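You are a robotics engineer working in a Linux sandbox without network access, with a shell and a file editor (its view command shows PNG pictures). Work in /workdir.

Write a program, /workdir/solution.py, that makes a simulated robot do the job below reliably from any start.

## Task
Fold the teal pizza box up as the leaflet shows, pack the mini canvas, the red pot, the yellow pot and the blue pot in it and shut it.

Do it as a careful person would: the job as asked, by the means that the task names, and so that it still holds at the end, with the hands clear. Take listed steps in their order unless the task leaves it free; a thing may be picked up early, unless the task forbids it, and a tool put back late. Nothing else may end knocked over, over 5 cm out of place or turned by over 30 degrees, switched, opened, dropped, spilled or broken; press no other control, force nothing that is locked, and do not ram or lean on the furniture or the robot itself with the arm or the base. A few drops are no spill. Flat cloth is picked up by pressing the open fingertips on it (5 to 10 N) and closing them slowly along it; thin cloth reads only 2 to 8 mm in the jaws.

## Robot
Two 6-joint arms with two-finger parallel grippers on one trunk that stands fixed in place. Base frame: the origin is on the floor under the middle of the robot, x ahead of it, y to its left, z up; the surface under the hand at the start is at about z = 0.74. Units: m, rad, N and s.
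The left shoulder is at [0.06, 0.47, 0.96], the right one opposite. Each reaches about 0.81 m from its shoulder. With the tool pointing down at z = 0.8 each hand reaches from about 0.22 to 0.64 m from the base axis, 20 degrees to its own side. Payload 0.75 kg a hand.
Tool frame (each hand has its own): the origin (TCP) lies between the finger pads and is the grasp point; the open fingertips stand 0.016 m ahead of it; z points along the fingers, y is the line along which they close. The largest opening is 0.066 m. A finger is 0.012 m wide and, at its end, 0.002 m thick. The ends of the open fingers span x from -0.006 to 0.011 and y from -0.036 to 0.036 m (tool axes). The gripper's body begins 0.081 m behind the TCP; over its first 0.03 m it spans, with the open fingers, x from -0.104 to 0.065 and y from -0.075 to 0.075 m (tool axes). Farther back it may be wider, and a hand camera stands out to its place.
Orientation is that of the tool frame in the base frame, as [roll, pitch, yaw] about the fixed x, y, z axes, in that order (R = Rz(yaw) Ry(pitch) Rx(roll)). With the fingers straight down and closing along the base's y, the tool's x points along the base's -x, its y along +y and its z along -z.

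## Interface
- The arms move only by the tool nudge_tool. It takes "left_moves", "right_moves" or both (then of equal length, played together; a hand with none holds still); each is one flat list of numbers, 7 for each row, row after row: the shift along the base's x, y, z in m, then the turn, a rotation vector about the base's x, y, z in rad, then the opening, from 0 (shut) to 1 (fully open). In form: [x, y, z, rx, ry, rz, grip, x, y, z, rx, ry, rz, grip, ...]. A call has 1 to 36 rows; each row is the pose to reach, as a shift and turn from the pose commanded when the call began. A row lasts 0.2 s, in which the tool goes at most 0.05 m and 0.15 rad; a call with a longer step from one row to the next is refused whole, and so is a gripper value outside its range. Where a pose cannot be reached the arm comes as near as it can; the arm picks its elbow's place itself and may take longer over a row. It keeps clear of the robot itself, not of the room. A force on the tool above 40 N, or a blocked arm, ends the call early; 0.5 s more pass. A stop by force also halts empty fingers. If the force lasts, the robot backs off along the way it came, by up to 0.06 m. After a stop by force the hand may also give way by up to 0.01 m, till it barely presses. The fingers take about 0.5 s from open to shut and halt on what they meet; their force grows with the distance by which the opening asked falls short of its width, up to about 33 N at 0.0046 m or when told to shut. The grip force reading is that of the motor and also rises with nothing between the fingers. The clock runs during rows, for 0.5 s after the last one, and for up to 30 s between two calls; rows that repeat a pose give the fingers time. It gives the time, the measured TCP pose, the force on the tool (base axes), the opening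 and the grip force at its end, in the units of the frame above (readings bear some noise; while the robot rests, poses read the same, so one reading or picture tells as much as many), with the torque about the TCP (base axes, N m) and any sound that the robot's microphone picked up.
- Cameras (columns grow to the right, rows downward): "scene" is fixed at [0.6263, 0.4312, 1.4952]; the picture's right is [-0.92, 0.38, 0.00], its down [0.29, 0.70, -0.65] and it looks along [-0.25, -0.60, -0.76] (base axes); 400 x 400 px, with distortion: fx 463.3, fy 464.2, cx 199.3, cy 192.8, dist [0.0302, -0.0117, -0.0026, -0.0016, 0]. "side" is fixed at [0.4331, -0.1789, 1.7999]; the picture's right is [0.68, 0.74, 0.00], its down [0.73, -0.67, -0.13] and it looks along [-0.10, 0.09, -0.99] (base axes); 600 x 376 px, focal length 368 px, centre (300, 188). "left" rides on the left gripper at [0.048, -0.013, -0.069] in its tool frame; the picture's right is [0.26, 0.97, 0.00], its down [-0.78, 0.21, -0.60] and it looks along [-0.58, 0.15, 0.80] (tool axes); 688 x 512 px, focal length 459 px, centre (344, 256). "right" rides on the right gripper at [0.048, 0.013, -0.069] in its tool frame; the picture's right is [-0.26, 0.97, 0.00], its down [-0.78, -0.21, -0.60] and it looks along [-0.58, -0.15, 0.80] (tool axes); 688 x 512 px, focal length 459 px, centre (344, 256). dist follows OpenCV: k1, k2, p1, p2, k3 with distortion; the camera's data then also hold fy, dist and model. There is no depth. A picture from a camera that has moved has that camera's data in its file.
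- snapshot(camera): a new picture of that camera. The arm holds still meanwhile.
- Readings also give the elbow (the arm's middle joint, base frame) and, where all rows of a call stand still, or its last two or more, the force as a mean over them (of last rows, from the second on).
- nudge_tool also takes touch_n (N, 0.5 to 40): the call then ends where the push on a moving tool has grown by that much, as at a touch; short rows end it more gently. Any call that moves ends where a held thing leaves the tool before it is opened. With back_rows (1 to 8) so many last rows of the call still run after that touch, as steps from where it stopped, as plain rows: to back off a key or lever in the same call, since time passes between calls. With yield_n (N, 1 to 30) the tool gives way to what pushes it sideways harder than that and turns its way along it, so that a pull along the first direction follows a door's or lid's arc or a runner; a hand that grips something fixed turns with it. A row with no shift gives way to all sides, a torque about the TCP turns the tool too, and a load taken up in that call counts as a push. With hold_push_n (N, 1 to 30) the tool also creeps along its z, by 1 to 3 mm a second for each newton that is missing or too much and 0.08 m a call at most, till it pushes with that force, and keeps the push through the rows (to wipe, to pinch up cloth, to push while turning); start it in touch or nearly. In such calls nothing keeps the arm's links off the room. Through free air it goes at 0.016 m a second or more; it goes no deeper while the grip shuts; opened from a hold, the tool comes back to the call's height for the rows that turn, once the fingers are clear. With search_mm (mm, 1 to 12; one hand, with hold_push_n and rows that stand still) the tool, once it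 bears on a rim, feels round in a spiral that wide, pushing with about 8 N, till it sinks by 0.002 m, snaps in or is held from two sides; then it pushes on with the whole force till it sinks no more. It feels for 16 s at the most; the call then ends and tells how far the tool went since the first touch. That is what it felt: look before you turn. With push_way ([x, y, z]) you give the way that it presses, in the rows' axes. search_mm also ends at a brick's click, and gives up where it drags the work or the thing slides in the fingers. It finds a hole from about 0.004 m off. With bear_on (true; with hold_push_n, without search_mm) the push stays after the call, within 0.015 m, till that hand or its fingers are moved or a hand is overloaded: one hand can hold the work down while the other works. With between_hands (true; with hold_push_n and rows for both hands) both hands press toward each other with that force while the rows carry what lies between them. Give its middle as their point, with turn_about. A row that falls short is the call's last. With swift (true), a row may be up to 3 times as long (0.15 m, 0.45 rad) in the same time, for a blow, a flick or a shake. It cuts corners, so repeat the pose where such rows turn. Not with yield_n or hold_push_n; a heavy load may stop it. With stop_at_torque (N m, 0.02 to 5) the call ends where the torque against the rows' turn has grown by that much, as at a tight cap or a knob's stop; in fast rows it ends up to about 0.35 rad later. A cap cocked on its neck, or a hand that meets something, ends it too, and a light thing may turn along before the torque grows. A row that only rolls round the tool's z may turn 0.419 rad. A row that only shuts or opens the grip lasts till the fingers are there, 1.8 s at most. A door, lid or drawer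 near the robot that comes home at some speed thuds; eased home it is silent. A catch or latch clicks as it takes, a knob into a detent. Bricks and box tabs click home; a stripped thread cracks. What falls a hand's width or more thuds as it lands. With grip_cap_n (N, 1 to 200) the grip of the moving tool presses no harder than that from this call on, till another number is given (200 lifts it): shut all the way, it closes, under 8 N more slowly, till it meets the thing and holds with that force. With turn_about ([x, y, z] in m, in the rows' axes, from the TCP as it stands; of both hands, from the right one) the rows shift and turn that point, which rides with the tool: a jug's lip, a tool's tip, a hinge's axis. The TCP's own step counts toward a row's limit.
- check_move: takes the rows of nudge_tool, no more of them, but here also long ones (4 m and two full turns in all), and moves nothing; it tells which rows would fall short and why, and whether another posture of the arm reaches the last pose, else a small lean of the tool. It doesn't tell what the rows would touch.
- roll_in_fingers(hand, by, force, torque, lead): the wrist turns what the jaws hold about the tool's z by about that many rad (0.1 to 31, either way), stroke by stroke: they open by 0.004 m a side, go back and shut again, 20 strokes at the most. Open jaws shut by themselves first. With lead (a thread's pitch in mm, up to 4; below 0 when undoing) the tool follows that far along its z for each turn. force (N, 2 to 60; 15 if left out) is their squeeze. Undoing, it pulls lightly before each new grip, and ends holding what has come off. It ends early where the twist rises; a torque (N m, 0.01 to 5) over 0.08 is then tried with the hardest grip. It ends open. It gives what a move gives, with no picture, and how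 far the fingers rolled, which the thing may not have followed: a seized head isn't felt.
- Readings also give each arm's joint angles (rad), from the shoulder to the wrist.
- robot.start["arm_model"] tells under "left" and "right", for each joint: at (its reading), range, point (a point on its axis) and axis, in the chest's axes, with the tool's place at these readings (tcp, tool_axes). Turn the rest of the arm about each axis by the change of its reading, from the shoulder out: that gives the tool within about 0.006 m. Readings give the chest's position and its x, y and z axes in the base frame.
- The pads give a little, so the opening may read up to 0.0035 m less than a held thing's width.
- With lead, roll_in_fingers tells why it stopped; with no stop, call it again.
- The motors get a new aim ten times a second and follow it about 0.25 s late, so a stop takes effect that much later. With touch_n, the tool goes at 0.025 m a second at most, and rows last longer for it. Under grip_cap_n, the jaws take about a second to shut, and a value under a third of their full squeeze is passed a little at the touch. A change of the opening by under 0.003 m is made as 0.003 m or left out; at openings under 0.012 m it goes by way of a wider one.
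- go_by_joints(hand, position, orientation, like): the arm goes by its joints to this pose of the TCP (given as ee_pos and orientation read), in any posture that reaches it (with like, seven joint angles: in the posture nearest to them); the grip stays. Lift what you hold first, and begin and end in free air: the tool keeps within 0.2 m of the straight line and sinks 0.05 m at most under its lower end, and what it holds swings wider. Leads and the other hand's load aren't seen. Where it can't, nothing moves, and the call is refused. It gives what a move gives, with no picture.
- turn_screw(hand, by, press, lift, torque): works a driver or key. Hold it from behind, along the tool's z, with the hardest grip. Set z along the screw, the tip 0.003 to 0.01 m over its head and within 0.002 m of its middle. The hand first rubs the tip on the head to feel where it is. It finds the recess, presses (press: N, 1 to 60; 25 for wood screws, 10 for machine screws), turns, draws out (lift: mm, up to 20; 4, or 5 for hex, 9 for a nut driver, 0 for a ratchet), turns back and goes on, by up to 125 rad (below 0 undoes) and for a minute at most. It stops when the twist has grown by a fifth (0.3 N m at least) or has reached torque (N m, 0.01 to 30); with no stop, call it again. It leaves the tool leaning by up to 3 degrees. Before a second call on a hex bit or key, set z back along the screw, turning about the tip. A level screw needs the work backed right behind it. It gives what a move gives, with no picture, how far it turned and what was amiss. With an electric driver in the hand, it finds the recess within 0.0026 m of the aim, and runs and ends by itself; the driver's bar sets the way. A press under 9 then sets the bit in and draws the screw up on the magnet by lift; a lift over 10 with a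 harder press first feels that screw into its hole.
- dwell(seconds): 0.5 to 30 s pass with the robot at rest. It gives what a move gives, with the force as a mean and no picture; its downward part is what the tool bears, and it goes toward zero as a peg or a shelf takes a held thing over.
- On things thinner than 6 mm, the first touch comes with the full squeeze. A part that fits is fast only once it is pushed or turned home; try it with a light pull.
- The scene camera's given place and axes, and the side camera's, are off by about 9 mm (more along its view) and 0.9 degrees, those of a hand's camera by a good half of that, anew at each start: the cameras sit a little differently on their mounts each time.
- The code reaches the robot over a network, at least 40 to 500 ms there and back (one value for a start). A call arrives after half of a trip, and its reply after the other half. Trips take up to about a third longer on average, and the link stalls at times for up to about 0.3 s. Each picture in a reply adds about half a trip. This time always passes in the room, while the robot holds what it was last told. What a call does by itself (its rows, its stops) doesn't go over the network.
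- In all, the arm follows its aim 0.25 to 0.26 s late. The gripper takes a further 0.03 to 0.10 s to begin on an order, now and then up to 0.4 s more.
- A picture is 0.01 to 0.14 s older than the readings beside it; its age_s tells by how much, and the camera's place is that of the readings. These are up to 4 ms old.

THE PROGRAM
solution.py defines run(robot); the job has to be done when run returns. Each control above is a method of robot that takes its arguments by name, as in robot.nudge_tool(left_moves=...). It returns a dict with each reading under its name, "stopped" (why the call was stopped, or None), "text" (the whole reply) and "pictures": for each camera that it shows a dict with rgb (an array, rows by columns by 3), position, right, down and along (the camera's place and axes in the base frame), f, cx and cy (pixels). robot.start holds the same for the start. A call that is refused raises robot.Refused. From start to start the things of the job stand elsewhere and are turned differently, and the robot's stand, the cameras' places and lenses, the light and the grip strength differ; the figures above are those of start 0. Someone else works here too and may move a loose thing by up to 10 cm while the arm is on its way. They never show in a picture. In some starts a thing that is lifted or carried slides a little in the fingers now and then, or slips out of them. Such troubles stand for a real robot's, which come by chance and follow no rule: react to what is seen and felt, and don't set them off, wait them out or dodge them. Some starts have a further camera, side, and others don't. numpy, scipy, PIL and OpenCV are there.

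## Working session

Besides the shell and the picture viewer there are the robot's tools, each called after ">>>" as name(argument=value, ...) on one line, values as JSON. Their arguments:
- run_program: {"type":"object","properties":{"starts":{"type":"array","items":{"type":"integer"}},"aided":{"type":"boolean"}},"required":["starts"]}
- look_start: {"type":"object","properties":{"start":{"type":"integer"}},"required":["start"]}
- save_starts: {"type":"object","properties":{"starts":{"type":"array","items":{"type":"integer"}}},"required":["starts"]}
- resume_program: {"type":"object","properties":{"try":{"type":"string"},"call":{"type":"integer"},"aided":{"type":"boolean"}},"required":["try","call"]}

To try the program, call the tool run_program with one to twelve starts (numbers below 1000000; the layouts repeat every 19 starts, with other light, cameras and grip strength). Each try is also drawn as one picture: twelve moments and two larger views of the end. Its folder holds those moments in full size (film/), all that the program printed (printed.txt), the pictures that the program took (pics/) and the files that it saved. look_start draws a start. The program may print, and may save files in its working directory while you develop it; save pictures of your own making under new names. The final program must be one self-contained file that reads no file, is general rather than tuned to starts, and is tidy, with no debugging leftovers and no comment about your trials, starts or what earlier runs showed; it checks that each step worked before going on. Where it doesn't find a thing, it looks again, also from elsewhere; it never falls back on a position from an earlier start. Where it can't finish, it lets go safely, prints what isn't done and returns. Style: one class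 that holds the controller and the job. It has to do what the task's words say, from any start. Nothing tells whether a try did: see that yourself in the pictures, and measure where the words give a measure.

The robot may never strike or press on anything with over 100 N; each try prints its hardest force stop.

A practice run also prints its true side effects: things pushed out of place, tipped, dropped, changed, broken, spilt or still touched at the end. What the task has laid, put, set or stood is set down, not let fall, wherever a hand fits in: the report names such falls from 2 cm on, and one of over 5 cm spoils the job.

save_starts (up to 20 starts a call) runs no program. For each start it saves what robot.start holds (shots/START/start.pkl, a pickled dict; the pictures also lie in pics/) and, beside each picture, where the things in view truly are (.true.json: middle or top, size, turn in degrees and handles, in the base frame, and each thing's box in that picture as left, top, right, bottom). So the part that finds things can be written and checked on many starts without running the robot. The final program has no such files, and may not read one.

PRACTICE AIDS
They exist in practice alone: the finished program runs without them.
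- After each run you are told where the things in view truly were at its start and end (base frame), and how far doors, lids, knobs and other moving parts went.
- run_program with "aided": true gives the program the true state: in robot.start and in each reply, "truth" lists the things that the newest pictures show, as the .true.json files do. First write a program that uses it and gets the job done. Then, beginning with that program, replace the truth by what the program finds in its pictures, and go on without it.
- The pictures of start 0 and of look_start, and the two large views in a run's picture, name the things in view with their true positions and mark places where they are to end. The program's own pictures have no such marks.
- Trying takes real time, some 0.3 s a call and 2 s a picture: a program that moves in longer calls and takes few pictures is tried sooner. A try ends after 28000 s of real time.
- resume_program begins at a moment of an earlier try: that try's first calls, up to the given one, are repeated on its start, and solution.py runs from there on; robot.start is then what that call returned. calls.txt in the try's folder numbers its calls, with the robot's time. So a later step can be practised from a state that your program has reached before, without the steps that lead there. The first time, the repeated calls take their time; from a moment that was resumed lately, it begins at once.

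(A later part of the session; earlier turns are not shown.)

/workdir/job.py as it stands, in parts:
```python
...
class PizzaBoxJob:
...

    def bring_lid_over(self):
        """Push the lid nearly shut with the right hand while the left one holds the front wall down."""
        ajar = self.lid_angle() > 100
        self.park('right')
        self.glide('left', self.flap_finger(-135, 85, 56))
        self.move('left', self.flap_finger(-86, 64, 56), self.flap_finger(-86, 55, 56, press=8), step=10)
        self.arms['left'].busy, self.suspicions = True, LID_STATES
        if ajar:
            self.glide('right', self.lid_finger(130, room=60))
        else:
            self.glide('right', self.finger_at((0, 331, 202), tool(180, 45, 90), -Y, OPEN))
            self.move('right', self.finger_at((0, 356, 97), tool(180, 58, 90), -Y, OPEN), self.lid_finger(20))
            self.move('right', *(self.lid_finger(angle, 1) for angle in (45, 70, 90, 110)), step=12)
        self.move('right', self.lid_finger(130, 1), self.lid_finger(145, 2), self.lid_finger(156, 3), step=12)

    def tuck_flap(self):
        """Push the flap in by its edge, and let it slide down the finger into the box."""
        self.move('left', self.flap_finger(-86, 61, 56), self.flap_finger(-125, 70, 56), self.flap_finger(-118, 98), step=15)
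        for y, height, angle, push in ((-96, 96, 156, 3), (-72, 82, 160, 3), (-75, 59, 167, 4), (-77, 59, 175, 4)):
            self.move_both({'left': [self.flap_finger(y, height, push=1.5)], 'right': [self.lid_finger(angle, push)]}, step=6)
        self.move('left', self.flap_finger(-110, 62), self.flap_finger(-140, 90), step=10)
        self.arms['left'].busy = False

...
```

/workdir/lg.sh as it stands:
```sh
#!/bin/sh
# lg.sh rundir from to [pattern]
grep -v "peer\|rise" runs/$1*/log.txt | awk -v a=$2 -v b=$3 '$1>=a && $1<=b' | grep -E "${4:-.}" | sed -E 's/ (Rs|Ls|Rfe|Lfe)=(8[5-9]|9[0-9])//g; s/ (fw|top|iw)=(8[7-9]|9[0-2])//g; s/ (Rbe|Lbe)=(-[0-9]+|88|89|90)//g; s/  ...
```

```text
truly, parts that move: teal pizza box back wall turns from 90 (shut) to 0 (open) degrees: -0 at the start, -1.1 to 90.5 on the way, 87.9 at the end; teal pizza box right back ear turns from 90 (shut) to 0 (open) degrees: 0 at the start, -41.8 to 150.4 on the way, 89.5 at the end; teal pizza box left back ear turns from 90 (shut) to 0 (open) degrees: 0 at the start, -25.9 to 148.6 on the way, 89.5 at the end; teal pizza box lid turns from 90 (shut) to 0 (open) degrees: 0 at the start, -2.2 to 94.3 on the way, 94.3 at the end; teal pizza box right side turns from 90 (shut) to 0 (open) degrees: 0 at the start, -0.1 to 151.8 on the way, 90.7 at the end; teal pizza box left side turns from 90 (shut) to 0 (open) degrees: 0 at the start, -0.1 to 147.2 on the way, 89.6 at the end; teal pizza box right lid wing turns from 90 (shut) to 0 (open) degrees: 0 at the start, 0 to 147.4 on the way, 88.1 at the end; teal pizza box left lid wing turns from 90 (shut) to 0 (open) degrees: 0 at the start, -0.1 to 147.1 on the way, 88 at the end
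[] | 388,-19,165 Rfe=90 Lfe=90 Rbe=90 Lbe=90 fw=90 top=82 iw=97 bw=88 lid=94 flap=86

start 156: the program ran to its end; ended at 1239 s after 697 calls; force stops 0; side effects: none; picture: runs/086_start156/film.png
truly, at the start (base frame, m): teal pizza box middle [0.495, -0.113, 0.741], turned 179.0 degrees; mini canvas middle [0.603, 0.3, 0.749], turned -88.0 degrees; teal pizza box inside top [0.495, -0.115, 0.743], turned 179.0 degrees; red pot middle [0.546, 0.208, 0.75], turned 152.0 degrees; yellow pot middle [0.446, 0.249, 0.75], turned 116.0 degrees; blue pot middle [0.395, 0.387, 0.75], turned 5.0 degrees; teal pizza box right front ear middle [0.386, 0.006, 0.741], turned to -0.0 degrees (shut 90.0, open 0.0); teal pizza box right side middle [0.383, -0.111, 0.741], turned to 0.0 degrees (shut 90.0, open 0.0); teal pizza box inner wall middle [0.499, 0.061, 0.741], turned to 0.0 degrees (shut 90.0, open 0.0); teal pizza box wall top middle [0.498, 0.033, 0.741], turned to -0.0 degrees (shut 90.0, open 0.0); teal pizza box front wall middle [0.498, 0.004, 0.741], turned to -0.0 degrees (shut 90.0, open 0.0); teal pizza box right back ear middle [0.381, -0.228, 0.741], turned to 0.0 degrees (shut 90.0, open 0.0); teal pizza box back wall middle [0.493, -0.231, 0.741], turned to -0.0 degrees (shut 90.0, open 0.0); teal pizza box left front ear middle [0.61, 0.002, 0.741], turned to -0.0 degrees (shut 90.0, open 0.0)
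truly, at the end (base frame, m): teal pizza box middle [0.394, -0.023, 0.741], turned 166.0 degrees; mini canvas middle [0.36, -0.044, 0.752], turned 165.0 degrees; teal pizza box inside top [0.394, -0.025, 0.743], turned 166.0 degrees; red pot middle [0.42, -0.065, 0.753], turned 88.0 degrees; yellow pot middle [0.434, 0.005, 0.753], turned 42.0 degrees; blue pot middle [0.372, 0.031, 0.753], turned -86.0 degrees; teal pizza box back wall middle [0.371, -0.113, 0.767], turned to 87.6 degrees (shut 90.0, open 0.0); teal pizza box right back ear middle [0.316, -0.094, 0.767], turned to 89.5 degrees (shut 90.0, open 0.0); teal pizza box left back ear middle [0.428, -0.123, 0.767], turned to 89.5 degrees (shut 90.0, open 0.0); teal pizza box right front ear middle [0.361, 0.077, 0.767], turned to 89.6 degrees (shut 90.0, open 0.0); teal pizza box wall top middle [0.416, 0.063, 0.793], turned to 88.3 degrees (shut 90.0, open 0.0); teal pizza box front wall middle [0.417, 0.066, 0.767], turned to 89.4 degrees (shut 90.0, open 0.0); teal pizza box inner wall middle [0.415, 0.059, 0.768], turned to 91.0 degrees (shut 90.0, open 0.0); teal pizza box lid middle [0.392, -0.03, 0.79], turned to 94.3 degrees (shut 90.0, open 0.0); teal pizza box lid flap middle [0.414, 0.055, 0.766], turned to 85.3 degrees (shut 90.0, open 0.0); teal pizza box right lid wing middle [0.313, -0.007, 0.769], turned to 88.0 degrees (shut 90.0, open 0.0)
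truly, parts that move: teal pizza box right front ear turns from 90 (shut) to 0 (open) degrees: -0 at the start, -55.4 to 149.8 on the way, 89.6 at the end; teal pizza box right side turns from 90 (shut) to 0 (open) degrees: 0 at the start, 0 to 155.7 on the way, 89.6 at the end; teal pizza box inner wall turns from 90 (shut) to 0 (open) degrees: 0 at the start, 0 to 109.7 on the way, 91 at the end; teal pizza box wall top turns from 90 (shut) to 0 (open) degrees: -0 at the start, -0.4 to 98.2 on the way, 88.3 at the end; teal pizza box front wall turns from 90 (shut) to 0 (open) degrees: -0 at the start, -0.1 to 90.7 on the way, 89.4 at the end; teal pizza box right back ear turns from 90 (shut) to 0 (open) degrees: 0 at the start, -55.8 to 150.4 on the way, 89.5 at the end; teal pizza box back wall turns from 90 (shut) to 0 (open) degrees: -0 at the start, -1.2 to 90.6 on the way, 87.6 at the end; teal pizza box left front ear turns from 90 (shut) to 0 (open) degrees: -0 at the start, -20.1 to 149.9 on the way, 89.6 at the end
['16:656:the lid is not shut'] | 394,-23,166 Rfe=90 Rbe=90 Lbe=90 fw=89 top=88 iw=91 bw=88 lid=94 Rw=88 flap=85
```

```bash
cd /workdir; for s in 150 152 155 142 148 164; do echo == $s; n=$(grep "STEP 15" runs/086_start$s/log.txt | cut -d' ' -f1); W=170 ./lg.sh 086_start$s $((n+15)) $((n+42)) | grep -v "glide\|settle\|lambda" | sed -E 's/ o[0-9.]+\/[0-9]+//g; s/ (Rw|Lw)=8[5-9]//g; s/bring_lid_over/blo/; s/tuck_flap/tf/' | head -13; done
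```

```text
== 150
600 v 80 right 197 e(-5,-1,0.8,t-0) 
600 v 80 left 61 e(-4,-1,0.7,t-0) 
604 blo:1961 l[3 -88 54] e[3 -2 -1] | 396,-8,165 lid=2 flap=70
606 blo:1967 l[3 -88 54] e[3 -2 -1] r[1 309 46] e[1 -1 2] | 396,-8,165 top=93 iw=86 lid=2 flap=70
607 blo:1968 l[2 -87 54] e[2 -1 -1] r[1 76 139] e[1 0 1] | 396,-8,165 top=93 iw=86 bw=90 lid=19 flap=69
608 blo:1969 l[3 -88 54] e[3 -2 -1] r[0 15 88] e[0 1 -1] | 396,-8,165 top=93 iw=86 bw=90 lid=66 flap=69
609 tf:1973 l[2 -117 95] e[2 1 -3] | 410,34,167 t14 top=94 iw=86 bw=90 lid=66 flap=69
610 tf:1975 l[-2 -106 93] e[-2 -10 -3] r[-1 15 87] e[-1 1 -2] | 412,22,168 t13 top=94 iw=86 bw=90 lid=70 flap=70
611 tf:1975 l[-10 -100 75] e[-10 -28 -7] r[-9 20 84] e[-9 7 0] | 418,7,168 t7 top=94 iw=86 bw=90 lid=68 flap=75
612 tf:1975 l[-11 -100 54] e[-11 -25 -5] r[-10 15 77] e[-10 6 4] | 418,1,168 Rbe=91 top=94 iw=86 bw=91 lid=69 flap=85
613 !! stopped in row 2 (right hand): the force on the tool passed its limit at 40 N (the readings are from after the stop); the commanded pose is now the measured one []
613 tf:1975 l[-12 -102 54] e[0 0 0] r[-10 12 79] e[0 0 0] | 419,2,168 Rbe=92 top=94 iw=86 bw=90 lid=69 flap=84
613 SETBACK stopped in row 2 (right hand): the force on the tool passed its limit at 40 N (the readings are from after the stop); the commanded pose is now the measured o
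== 152
655 drop_front:1811 l[-1 -88 22] e[-1 0 0] | 394,-9,165 top=82 iw=98 lid=4 flap=69
662 v 91 right 202 e(-2,-1,0.8,t-0) top+7 iw-7
662 v 91 left 82 e(-2,-1,0.7,t-0) top+7 iw-7
666 blo:1961 l[3 -89 55] e[3 -3 0] | 394,-9,165 top=82 iw=98 lid=4 flap=69
668 blo:1967 l[3 -88 55] e[3 -2 0] r[0 309 45] e[0 -1 0] | 395,-9,165 top=82 iw=98 lid=4 flap=69
669 blo:1968 l[4 -87 54] e[4 -1 -1] r[0 75 139] e[0 0 1] | 395,-9,165 top=82 iw=97 bw=90 lid=20 flap=69
670 blo:1969 l[4 -87 53] e[4 -1 -2] r[0 14 90] e[0 -1 1] | 395,-9,165 bw=90 lid=65 flap=69
671 tf:1973 l[2 -116 95] e[2 2 -3] | 410,32,167 t14 bw=90 lid=66 flap=68
672 tf:1975 l[-3 -105 95] e[-3 -9 -1] r[1 14 88] e[1 0 -1] | 412,22,167 t14 bw=90 lid=70 flap=69
673 tf:1975 l[-12 -101 75] e[-12 -29 -7] r[-7 18 84] e[-7 6 0] | 417,8,166 t7 bw=90 lid=68 flap=75
674 tf:1975 l[0 -77 57] e[0 -2 -2] r[-4 8 79] e[-4 -1 5] | 413,12,168 bw=90 lid=66 flap=128
675 tf:1975 l[0 -80 56] e[0 -3 -3] r[-4 2 78] e[-4 -5 16] | 415,17,169 bw=90 lid=67 flap=131
676 tf:1976 l[2 -143 86] e[2 -3 -4] | 416,18,168 bw=86 lid=80
== 155
691 v 98 right 221 e(-4,-1,0.7,t-0) 
691 v 98 left 83 e(-3,-1,0.5,t-0) 
695 blo:1961 l[3 -88 55] e[3 -2 0] | 394,-9,165 lid=6 flap=70
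697 blo:1967 l[2 -88 55] e[2 -2 0] r[2 310 46] e[2 0 2] | 394,-9,165 top=94 iw=86 lid=6 flap=70
698 blo:1968 l[2 -88 54] e[2 -2 -1] r[0 75 138] e[0 -1 0] | 394,-9,165 top=94 iw=86 bw=90 lid=20 flap=70
699 blo:1969 l[2 -88 54] e[2 -2 -1] r[-1 14 88] e[-1 -1 -1] | 394,-9,165 top=94 iw=86 bw=90 lid=66 flap=70
700 tf:1973 l[3 -117 95] e[3 1 -3] | 406,32,167 t13 top=94 iw=86 bw=89 lid=68 flap=69
701 tf:1975 l[-3 -107 94] e[-3 -11 -2] r[-2 14 87] e[-2 0 -2] | 410,22,167 t13 top=94 iw=86 bw=90 lid=70 flap=70
702 tf:1975 l[-12 -101 76] e[-12 -29 -6] r[-10 18 85] e[-10 6 2] | 415,7,167 t7 top=94 iw=86 bw=90 lid=69 flap=76
703 tf:1975 l[-10 -97 54] e[-10 -22 -5] r[-8 14 73] e[-8 5 -1] | 412,-3,167 top=94 iw=86 bw=90 lid=74 flap=96
704 tf:1975 l[-11 -97 54] e[-11 -20 -5] r[-8 12 72] e[-8 5 10] | 411,-4,167 top=94 iw=86 bw=91 lid=75 flap=97
705 tf:1976 l[9 -125 81] e[9 15 -9] | 405,35,170 t9 top=94 iw=85 bw=86 lid=80 flap=90
706 shut:1994 r[6 -10 79] e[6 -16 25] | 405,37,171 t9 top=94 iw=85 bw=86 lid=80 flap=90
== 142
631 drop_front:1811 l[0 -87 20] e[0 1 -2] | 385,-13,165 top=83 iw=96 flap=68
638 v 88 right 170 e(5,3,0.7,t-0) top+6 iw-5
638 v 88 left 77 e(6,3,0.7,t-0) top+6 iw-5
642 blo:1961 l[4 -88 55] e[4 -2 0] | 385,-13,165 top=84 iw=96 flap=68
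644 blo:1967 l[3 -88 55] e[3 -2 0] r[2 308 46] e[2 -2 2] | 386,-13,165 top=84 iw=96 flap=68
645 blo:1968 l[3 -88 54] e[3 -2 -1] r[1 75 139] e[1 0 1] | 386,-13,165 bw=90 lid=20 flap=68
646 blo:1969 l[3 -88 54] e[3 -2 -1] r[1 14 89] e[1 -1 0] | 386,-13,165 bw=90 lid=65 flap=68
647 tf:1973 l[2 -115 96] e[2 3 -2] | 400,27,167 t14 bw=90 lid=67 flap=68
648 tf:1975 l[-2 -105 93] e[-2 -9 -3] r[-1 14 88] e[-1 0 -1] | 403,16,168 t13 bw=90 lid=70 flap=69
649 tf:1975 l[-9 -99 74] e[-9 -27 -8] r[-9 18 85] e[-9 6 1] | 407,1,168 t7 bw=90 lid=68 flap=74
650 tf:1975 l[-1 -79 56] e[-1 -4 -3] r[-5 9 79] e[-5 0 6] | 404,5,170 bw=90 lid=66 flap=120
651 tf:1975 l[1 -80 54] e[1 -3 -5] r[-4 2 79] e[-4 -5 16] | 404,12,171 bw=90 lid=67 flap=130
652 tf:1976 l[1 -139 89] e[1 1 -1] | 403,14,172 bw=87 lid=83 flap=92
== 148
630 drop_front:1811 l[0 -89 19] e[0 -1 -3] | 394,-3,165 flap=69
637 v 89 right 134 e(-3,-6,-0.3,t-0) 
637 v 89 left 58 e(-1,-6,-0.4,t-0) 
641 blo:1961 l[3 -89 54] e[3 -3 -1] | 394,-3,165 flap=69
643 blo:1967 l[3 -89 54] e[3 -3 -1] r[2 310 45] e[2 0 1] | 394,-3,165 flap=69
644 blo:1968 l[3 -89 54] e[3 -3 -1] r[3 75 139] e[3 0 1] | 394,-3,165 bw=90 lid=20 flap=69
645 blo:1969 l[3 -89 54] e[3 -3 -1] r[2 13 88] e[2 -2 -1] | 394,-3,165 bw=90 lid=66 flap=69
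646 tf:1973 l[2 -116 95] e[2 2 -3] | 408,36,167 t14 bw=89 lid=71 flap=68
647 tf:1975 l[-2 -108 94] e[-2 -12 -2] r[-1 15 87] e[-1 0 -2] | 411,28,168 t14 bw=90 lid=70 flap=69
648 tf:1975 l[-11 -103 74] e[-11 -31 -8] r[-11 21 83] e[-11 8 -1] | 417,12,168 t7 bw=91 lid=69 flap=74
649 tf:1975 l[1 -78 56] e[1 -3 -3] r[-6 9 79] e[-6 0 5] | 412,19,171 bw=90 lid=66 flap=129
650 tf:1975 l[-1 -83 55] e[-1 -6 -4] r[-6 3 78] e[-6 -4 16] | 414,24,171 bw=90 lid=67 flap=131
651 tf:1976 l[1 -140 89] e[1 0 -1] | 412,26,172 bw=87 lid=84 flap=92
== 164
761 v 102 right 177 e(2,2,-0.0,t0) top+7 iw-7
761 v 102 left 88 e(3,2,-0.1,t0) top+7 iw-7
765 blo:1961 l[3 -89 55] e[3 -3 0] | 387,-11,165 top=82 iw=97 flap=70
767 blo:1967 l[4 -89 53] e[4 -3 -2] r[1 310 47] e[1 -1 2] | 387,-11,165 flap=70
768 blo:1968 l[3 -89 54] e[3 -3 -1] r[0 76 138] e[0 0 1] | 387,-11,165 bw=90 lid=19 flap=69
769 blo:1969 l[3 -89 54] e[3 -3 -1] r[-1 14 89] e[-1 -1 0] | 387,-11,165 bw=90 lid=65 flap=69
770 tf:1973 l[1 -116 95] e[1 2 -3] | 401,29,166 t14 bw=90 lid=66 flap=69
771 tf:1975 l[-3 -106 94] e[-3 -10 -2] r[0 14 88] e[0 -1 -1] | 403,19,166 t14 bw=90 lid=70 flap=70
772 tf:1975 l[-12 -101 76] e[-12 -29 -6] r[-7 18 84] e[-7 5 1] | 407,5,165 t7 bw=90 lid=69 flap=75
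773 tf:1975 l[-2 -81 56] e[-2 -6 -3] r[-4 8 80] e[-4 -1 6] | 403,9,167 bw=90 lid=66 flap=122
774 tf:1975 l[0 -82 54] e[0 -5 -5] r[-2 3 77] e[-2 -4 14] | 403,12,167 bw=90 lid=70 flap=129
775 tf:1976 l[1 -140 89] e[1 0 -1] | 403,12,167 bw=87 lid=85 flap=92
776 shut:1994 r[0 8 53] e[0 1 -2] | 402,11,167 bw=88 lid=94 flap=85
```

```bash
cd /workdir; for s in 150 152 155 142 148 164 144 151 166 156; do echo -n "$s: "; grep -A3 "bring_lid_over:1969" runs/086_start$s/log.txt | head -4 | sed -E 's/ r\[[^|]*//; s/ (Rs|Ls|Rfe|Lfe|Rbe|Lbe|Rw|Lw|fw|bw|lid|flap)=[0-9]+//g; s/ +/ /g; s/^[0-9]+ m [a-z_]+:[0-9]+//' | head -3 | tr '\n' ';' | cut -c1-230; echo; done; W=170 ./lg.sh 086_start156 635 690 | grep -v "glide\|settle\|lambda\| v " | sed -E 's/ o[0-9.]+\/[0-9]+//g; s/ (Rw|Lw)=8[5-9]//g; s/bring_lid_over/blo/; s/tuck_flap/tf/'
```

```text
150:  l[ 3 -88 54] e[ 3 -2 -1] o0.0/8| 396,-8,165 top=93 iw=86; l[ 2 -117 95] e[ 2 1 -3] o0.0/8 | 410,34,167 t14 top=94 iw=86; l[ -2 -106 93] e[ -2 -10 -3] o0.0/8| 412,22,168 t13 top=94 iw=86;

152:  l[ 4 -87 53] e[ 4 -1 -2] o0.0/19| 395,-9,165 top=88 iw=92; l[ 2 -116 95] e[ 2 2 -3] o0.0/20 | 410,32,167 t14 top=88 iw=91; l[ -3 -105 95] e[-3 -9 -1] o0.0/20| 412,22,167 t14 top=88 iw=91;

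155:  l[ 2 -88 54] e[ 2 -2 -1] o0.0/16| 394,-9,165 top=94 iw=86; l[ 3 -117 95] e[ 3 1 -3] o0.0/15 | 406,32,167 t13 top=94 iw=86; l[ -3 -107 94] e[ -3 -11 -2] o0.0/15| 410,22,167 t13 top=94 iw=86;

142:  l[ 3 -88 54] e[ 3 -2 -1] o0.0/4| 386,-13,165 top=91 iw=89; l[ 2 -115 96] e[ 2 3 -2] o0.0/5 | 400,27,167 t14 top=91 iw=88; l[ -2 -105 93] e[-2 -9 -3] o0.0/5| 403,16,168 t13 top=91 iw=88;

148:  l[ 3 -89 54] e[ 3 -3 -1] o0.0/21| 394,-3,165 top=88 iw=91; l[ 2 -116 95] e[ 2 2 -3] o0.0/22 | 408,36,167 t14 top=88 iw=91; l[ -2 -108 94] e[ -2 -12 -2] o0.0/22| 411,28,168 t14 top=88 iw=91;

164:  l[ 3 -89 54] e[ 3 -3 -1] o0.0/14| 387,-11,165 top=90 iw=89; l[ 1 -116 95] e[ 1 2 -3] o0.0/14 | 401,29,166 t14 top=90 iw=89; l[ -3 -106 94] e[ -3 -10 -2] o0.0/15| 403,19,166 t14 top=90 iw=89;

144:  l[ 2 -87 54] e[ 2 -1 -1] o0.0/15| 387,-12,165 top=90 iw=89; l[ 3 -117 95] e[ 3 1 -3] o0.0/16 | 401,30,167 t14 top=90 iw=89; l[ -2 -105 95] e[-2 -9 -1] o0.0/16| 403,18,167 t14 top=90 iw=89;

151:  l[ 3 -87 55] e[ 3 -1 0] o0.0/17| 392,-10,165 top=89 iw=90; l[ 1 -116 95] e[ 1 2 -3] o0.0/17 | 407,30,168 t14 top=89 iw=90; l[ -2 -106 95] e[ -2 -10 -1] o0.0/17| 409,20,168 t14 top=89 iw=90;

166:  l[ 4 -87 54] e[ 4 -1 -1] o0.0/13| 390,-8,165 top=82 iw=97; l[ 1 -116 98] e[1 2 0] o0.0/13 | 390,-8,165 top=82 iw=97; l[ 3 -91 97] e[3 5 1] o0.0/13| 390,-8,165 top=82 iw=97;

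156:  l[ 3 -87 54] e[ 3 -1 -1] o0.0/11| 393,-9,165 top=86 iw=93; l[ 0 -117 98] e[0 1 0] o0.0/11 | 393,-8,165 top=86 iw=93; l[ 2 -90 99] e[2 6 3] o0.0/11| 393,-8,165 top=86 iw=93;

635 blo:1967 l[3 -87 55] e[3 -1 0] r[1 311 45] e[1 1 1] | 393,-8,165 top=85 iw=94 flap=68
636 blo:1968 l[3 -87 55] e[3 -1 0] r[0 76 138] e[0 0 0] | 393,-9,165 top=85 iw=94 bw=90 lid=20 flap=68
637 blo:1969 l[3 -87 54] e[3 -1 -1] r[-1 15 90] e[-1 0 0] | 393,-9,165 top=86 iw=93 bw=90 lid=64 flap=68
638 tf:1973 l[0 -117 98] e[0 1 0] | 393,-8,165 top=86 iw=93 bw=90 lid=65 flap=68
639 tf:1975 l[2 -90 99] e[2 6 3] r[-1 14 88] e[-1 0 -1] | 393,-8,165 top=86 iw=93 bw=90 lid=65 flap=76
640 tf:1975 l[2 -67 84] e[2 5 2] r[1 13 80] e[1 1 -3] | 389,-21,166 top=86 iw=93 lid=78 flap=88
641 tf:1975 l[1 -74 61] e[1 1 2] r[1 9 78] e[1 0 4] | 389,-22,166 top=86 iw=93 lid=75 flap=92
642 tf:1975 l[-2 -78 61] e[-2 -1 2] r[-3 4 78] e[-3 -3 16] | 393,-18,166 lid=75 flap=92
643 tf:1976 l[1 -140 89] e[1 0 -1] | 394,-16,166 bw=91 lid=75 flap=92
644 shut:1994 r[-2 5 56] e[-2 -1 2] | 392,-20,166 bw=89 lid=88 flap=25
645 pause:shut | 392,-20,166 bw=89 lid=89 flap=14
646 shut:1996 r[1 7 112] e[1 0 -2] | 392,-19,166 lid=72 flap=35
656 SETBACK the lid is not shut ['shut:2001'] | 392,-19,166 lid=68 flap=35
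674 blo:1961 l[2 -90 55] e[2 -4 0] | 392,-19,166 lid=68 flap=35
676 blo:1969 l[1 -90 55] e[1 -4 0] r[4 15 87] e[4 0 -3] | 392,-20,166 bw=85 lid=73 flap=35
677 tf:1973 l[0 -116 98] e[0 2 0] | 392,-20,166 bw=85 lid=73 flap=35
678 tf:1975 l[-2 -101 94] e[-2 -5 -2] r[2 15 87] e[2 0 -2] | 394,-20,165 bw=85 lid=73 flap=42
679 tf:1975 l[-4 -83 75] e[-4 -11 -7] r[0 12 90] e[0 0 6] | 396,-20,165 bw=89 lid=67 flap=88
680 tf:1975 l[-4 -82 54] e[-4 -7 -5] r[0 7 80] e[0 -2 6] | 395,-20,165 bw=90 lid=72 flap=95
681 tf:1975 l[1 -78 56] e[1 -1 -3] r[1 9 59] e[1 2 -4] | 394,-23,166 bw=87 lid=89 flap=90
682 tf:1976 l[1 -140 89] e[1 0 -1] | 394,-23,166 bw=87 lid=89 flap=90
683 shut:1994 r[1 9 50] e[1 3 -4] | 394,-23,166 bw=88 lid=94 flap=85
684 pause:shut | 394,-23,166 bw=88 lid=94 flap=85
685 shut:1996 r[3 6 113] e[3 -1 -2] | 394,-23,166 lid=94 flap=85
```

```bash
cd /workdir && wc -l src/*.py && cat src/g_end.py
```

```text
   482 src/a_head.py
   243 src/b_ctrl.py
   284 src/c_see.py
   133 src/d_look.py
   254 src/e_things.py
   515 src/f_fold.py
   151 src/g_end.py
  2062 total
    # --------------------------------------------------------------------------- packing

    def packed(self, name, pose):
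        """Whether a thing lies in the box, clear of where the wings and the flap will go."""
        return abs(carry(np.linalg.inv(box_pose(self.mean)) @ pose, THINGS[name].points)[:, :2]).max() < 76

    def berths(self, name):
        """The free places for a thing in the box; its own is the best."""
        box, turn = box_pose(self.mean), self.box_place()[2]
        for offset in product(range(-96, 97, 8), repeat=2):
            pose = box @ shift((*np.add(BERTHS[name], offset), 2 * HALF_CARD))
            points = carry(pose, THINGS[name].points)
            if self.packed(name, pose @ shift(np.sign([*BERTHS[name], 0]) * 4)) and gap(points, self.obstacles) > 6:
                for hand, look in product(SIDE, (90, 105)):
                    yield Target(6 * length(offset), hand, pose[:3, 3], turn - SIDE[hand] * look)

    def watch_box(self):
        self.disturb(3, 1)
        self.inspect(('left', 0, 0, 90, 110))

    def pack(self, name):
        if self.arms['left'].busy or length((self.box_place() - FOR_PACKING)[:2]) > 40:
            self.take_box()
            self.carry_box(FOR_PACKING)
            self.drop_front()
            self.inspect(('right', 0, 120, -120, 190), ('left', 0, -40, 130, 150))
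        self.watch_box()
        if not self.bring(name, self.packed, self.berths, self.watch_box):
            raise Setback(f'the {name} is not in the box')

    def lid_finger(self, angle, push=0, room=0):
        """The aim at which a right finger bears on the outside of the lid, with the lid so far up."""
        reach = np.interp(angle, (20, 45, 70, 90, 110, 130), (162, 158, 150, 130, 100, 85))
        lean = np.interp(angle, (45, 70, 90, 110, 130), (58, 50, 38, 30, 25))
        wall = about(END_HINGE * Y + HALF_CARD * Z, X, min(angle, 90))
        lid = wall @ about((END_HINGE + WALL) * Y + HALF_CARD * Z, X, max(angle - 90, 0))
        point = carry(lid, (0, END_HINGE + WALL + reach, HALF_CARD - 2 - room))
        return self.finger_at(point, tool(180, lean, 90), -Y, np.interp(angle, (95, 130), (OPEN, 0)),
                              force=push * lid[:3, 2])

    def flap_finger(self, y, height, lean=44, push=0, press=0):
        """The aim at which the shut left fingers point at the flap from the front."""
        return self.at((0, y, height), tool(180, lean, 270), 0, force=(0, push, -press))

    def bring_lid_over(self):
        """Push the lid nearly shut with the right hand while the left one holds the front wall down."""
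        ajar = self.lid_angle() > 100
        self.park('right')
        self.glide('left', self.flap_finger(-135, 85, 56))
        self.move('left', self.flap_finger(-86, 64, 56), self.flap_finger(-86, 55, 56, press=8), step=10)
        self.arms['left'].busy, self.suspicions = True, LID_STATES
        if ajar:
            self.glide('right', self.lid_finger(130, room=60))
        else:
            self.glide('right', self.finger_at((0, 331, 202), tool(180, 45, 90), -Y, OPEN))
            self.move('right', self.finger_at((0, 356, 97), tool(180, 58, 90), -Y, OPEN), self.lid_finger(20))
            self.move('right', *(self.lid_finger(angle, 1) for angle in (45, 70, 90, 110)), step=12)
        self.move('right', self.lid_finger(130, 1), self.lid_finger(145, 2), self.lid_finger(156, 3), step=12)

    def tuck_flap(self):
        """Push the flap in by its edge, and let it slide down the finger into the box."""
        self.move('left', self.flap_finger(-86, 61, 56), self.flap_finger(-125, 70, 56), self.flap_finger(-118, 98), step=15)
        for y, height, angle, push in ((-96, 96, 156, 3), (-72, 82, 160, 3), (-75, 59, 167, 4), (-77, 59, 175, 4)):
            self.move_both({'left': [self.flap_finger(y, height, push=1.5)], 'right': [self.lid_finger(angle, push)]}, step=6)
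        self.move('left', self.flap_finger(-110, 62), self.flap_finger(-140, 90), step=10)
        self.arms['left'].busy = False

    def shut(self):
        self.slacken(LID_CREASES, 4)
        self.inspect(('right', 0, 90, -120, 170), ('left', 0, -80, 130, 130))
        if self.lid_angle() < 100:
            self.grab_front()
            self.carry_box(FOR_LID)
            self.drop_front()
            self.inspect(('right', 0, 150, -120, 200), ('left', 0, -60, 130, 140))
        if self.lid_angle() < 165:
            self.bring_lid_over()
            self.tuck_flap()
        else:
            self.park('left')
            self.glide('right', self.lid_finger(165, room=50))
        self.suspicions = LID_STATES
        self.move('right', self.lid_finger(180, 10), step=5, wait=2)
        self.pause(7)
        self.move('right', self.lid_finger(180, room=2), self.lid_finger(180, room=60), step=10)
        self.expect({'back wall': 89, 'lid': 92, 'flap': 86}, 3)
        self.disturb(5, 2)
        self.inspect(('right', 0, 0, -120, 180), ('left', 0, -40, 110, 150))
        if abs(self.lid_angle() - 181) > 5:
            raise Setback('the lid is not shut')

    # --------------------------------------------------------------------------- the job

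    def let_go(self):
        """Set down what the hands hold, open them and take them away."""
        for hand in sorted(SIDE, key=lambda hand: self.arms[hand].busy):
            arm = self.arms[hand]
            moves = [lambda: self.move(hand, arm.unload, step=12)] if arm.unload else []
            moves += [lambda: self.move(hand, Aim(self.tip(hand), min(self.width(hand) + 16, OPEN)), wait=2),
                      lambda: self.move(hand, Aim(self.goal(hand) @ shift(-45 * Z)), step=15),
                      lambda: self.park(hand)]
            for move in moves:
                with suppress(Setback):
                    move()
            arm.busy, arm.unload = False, None
        self.assume(LEVEL, (TABLE, 0, 0), (0.3, 0.1, 0.1))

    def steps(self):
        yield 'finding the blank', self.find_blank
        for hand in ('right', 'left'):
            yield f'sighting the {hand} arm', partial(self.calibrate, hand)
        yield 'finding the things', self.find_things
        yield 'making room', self.clear_workplace
        yield 'raising the sides', self.fold_sides
        yield 'turning the front ears in', self.fold_front_ears
        yield 'locking the front wall', self.fold_front_wall
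        yield 'turning the back ears in', self.fold_back_ears
        yield 'raising the lid', self.raise_lid
        yield 'folding the wings', self.fold_wings
        yield 'folding the flap', self.fold_flap
        for name in THINGS:
            yield f'packing the {name}', partial(self.pack, name)
        yield 'shutting the box', self.shut

    def attempt(self, step):
        """Do a step; after a setback let go and try again. Gives the last setback if it fails."""
        for _ in range(4):
            try:
                return step()
            except Setback as setback:
                trouble = setback
                self.let_go()
                self.disturb(8, 4)
                self.slacken([name for name in CREASE if abs(self.angle(name)) > 10], 3)
        return trouble

    def run(self):
        steps = list(self.steps())
        for done, (title, step) in enumerate(steps):
            trouble = self.attempt(step)
            if trouble:
                print(f'Stopped at {title}: {trouble}. Not done: {", ".join(name for name, _ in steps[done:])}.')
                return
        for hand in SIDE:
            with suppress(Setback):
                self.park(hand)
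        print('The box is folded, packed and shut.')


def run(robot):
    PizzaBoxJob(robot).run()
```

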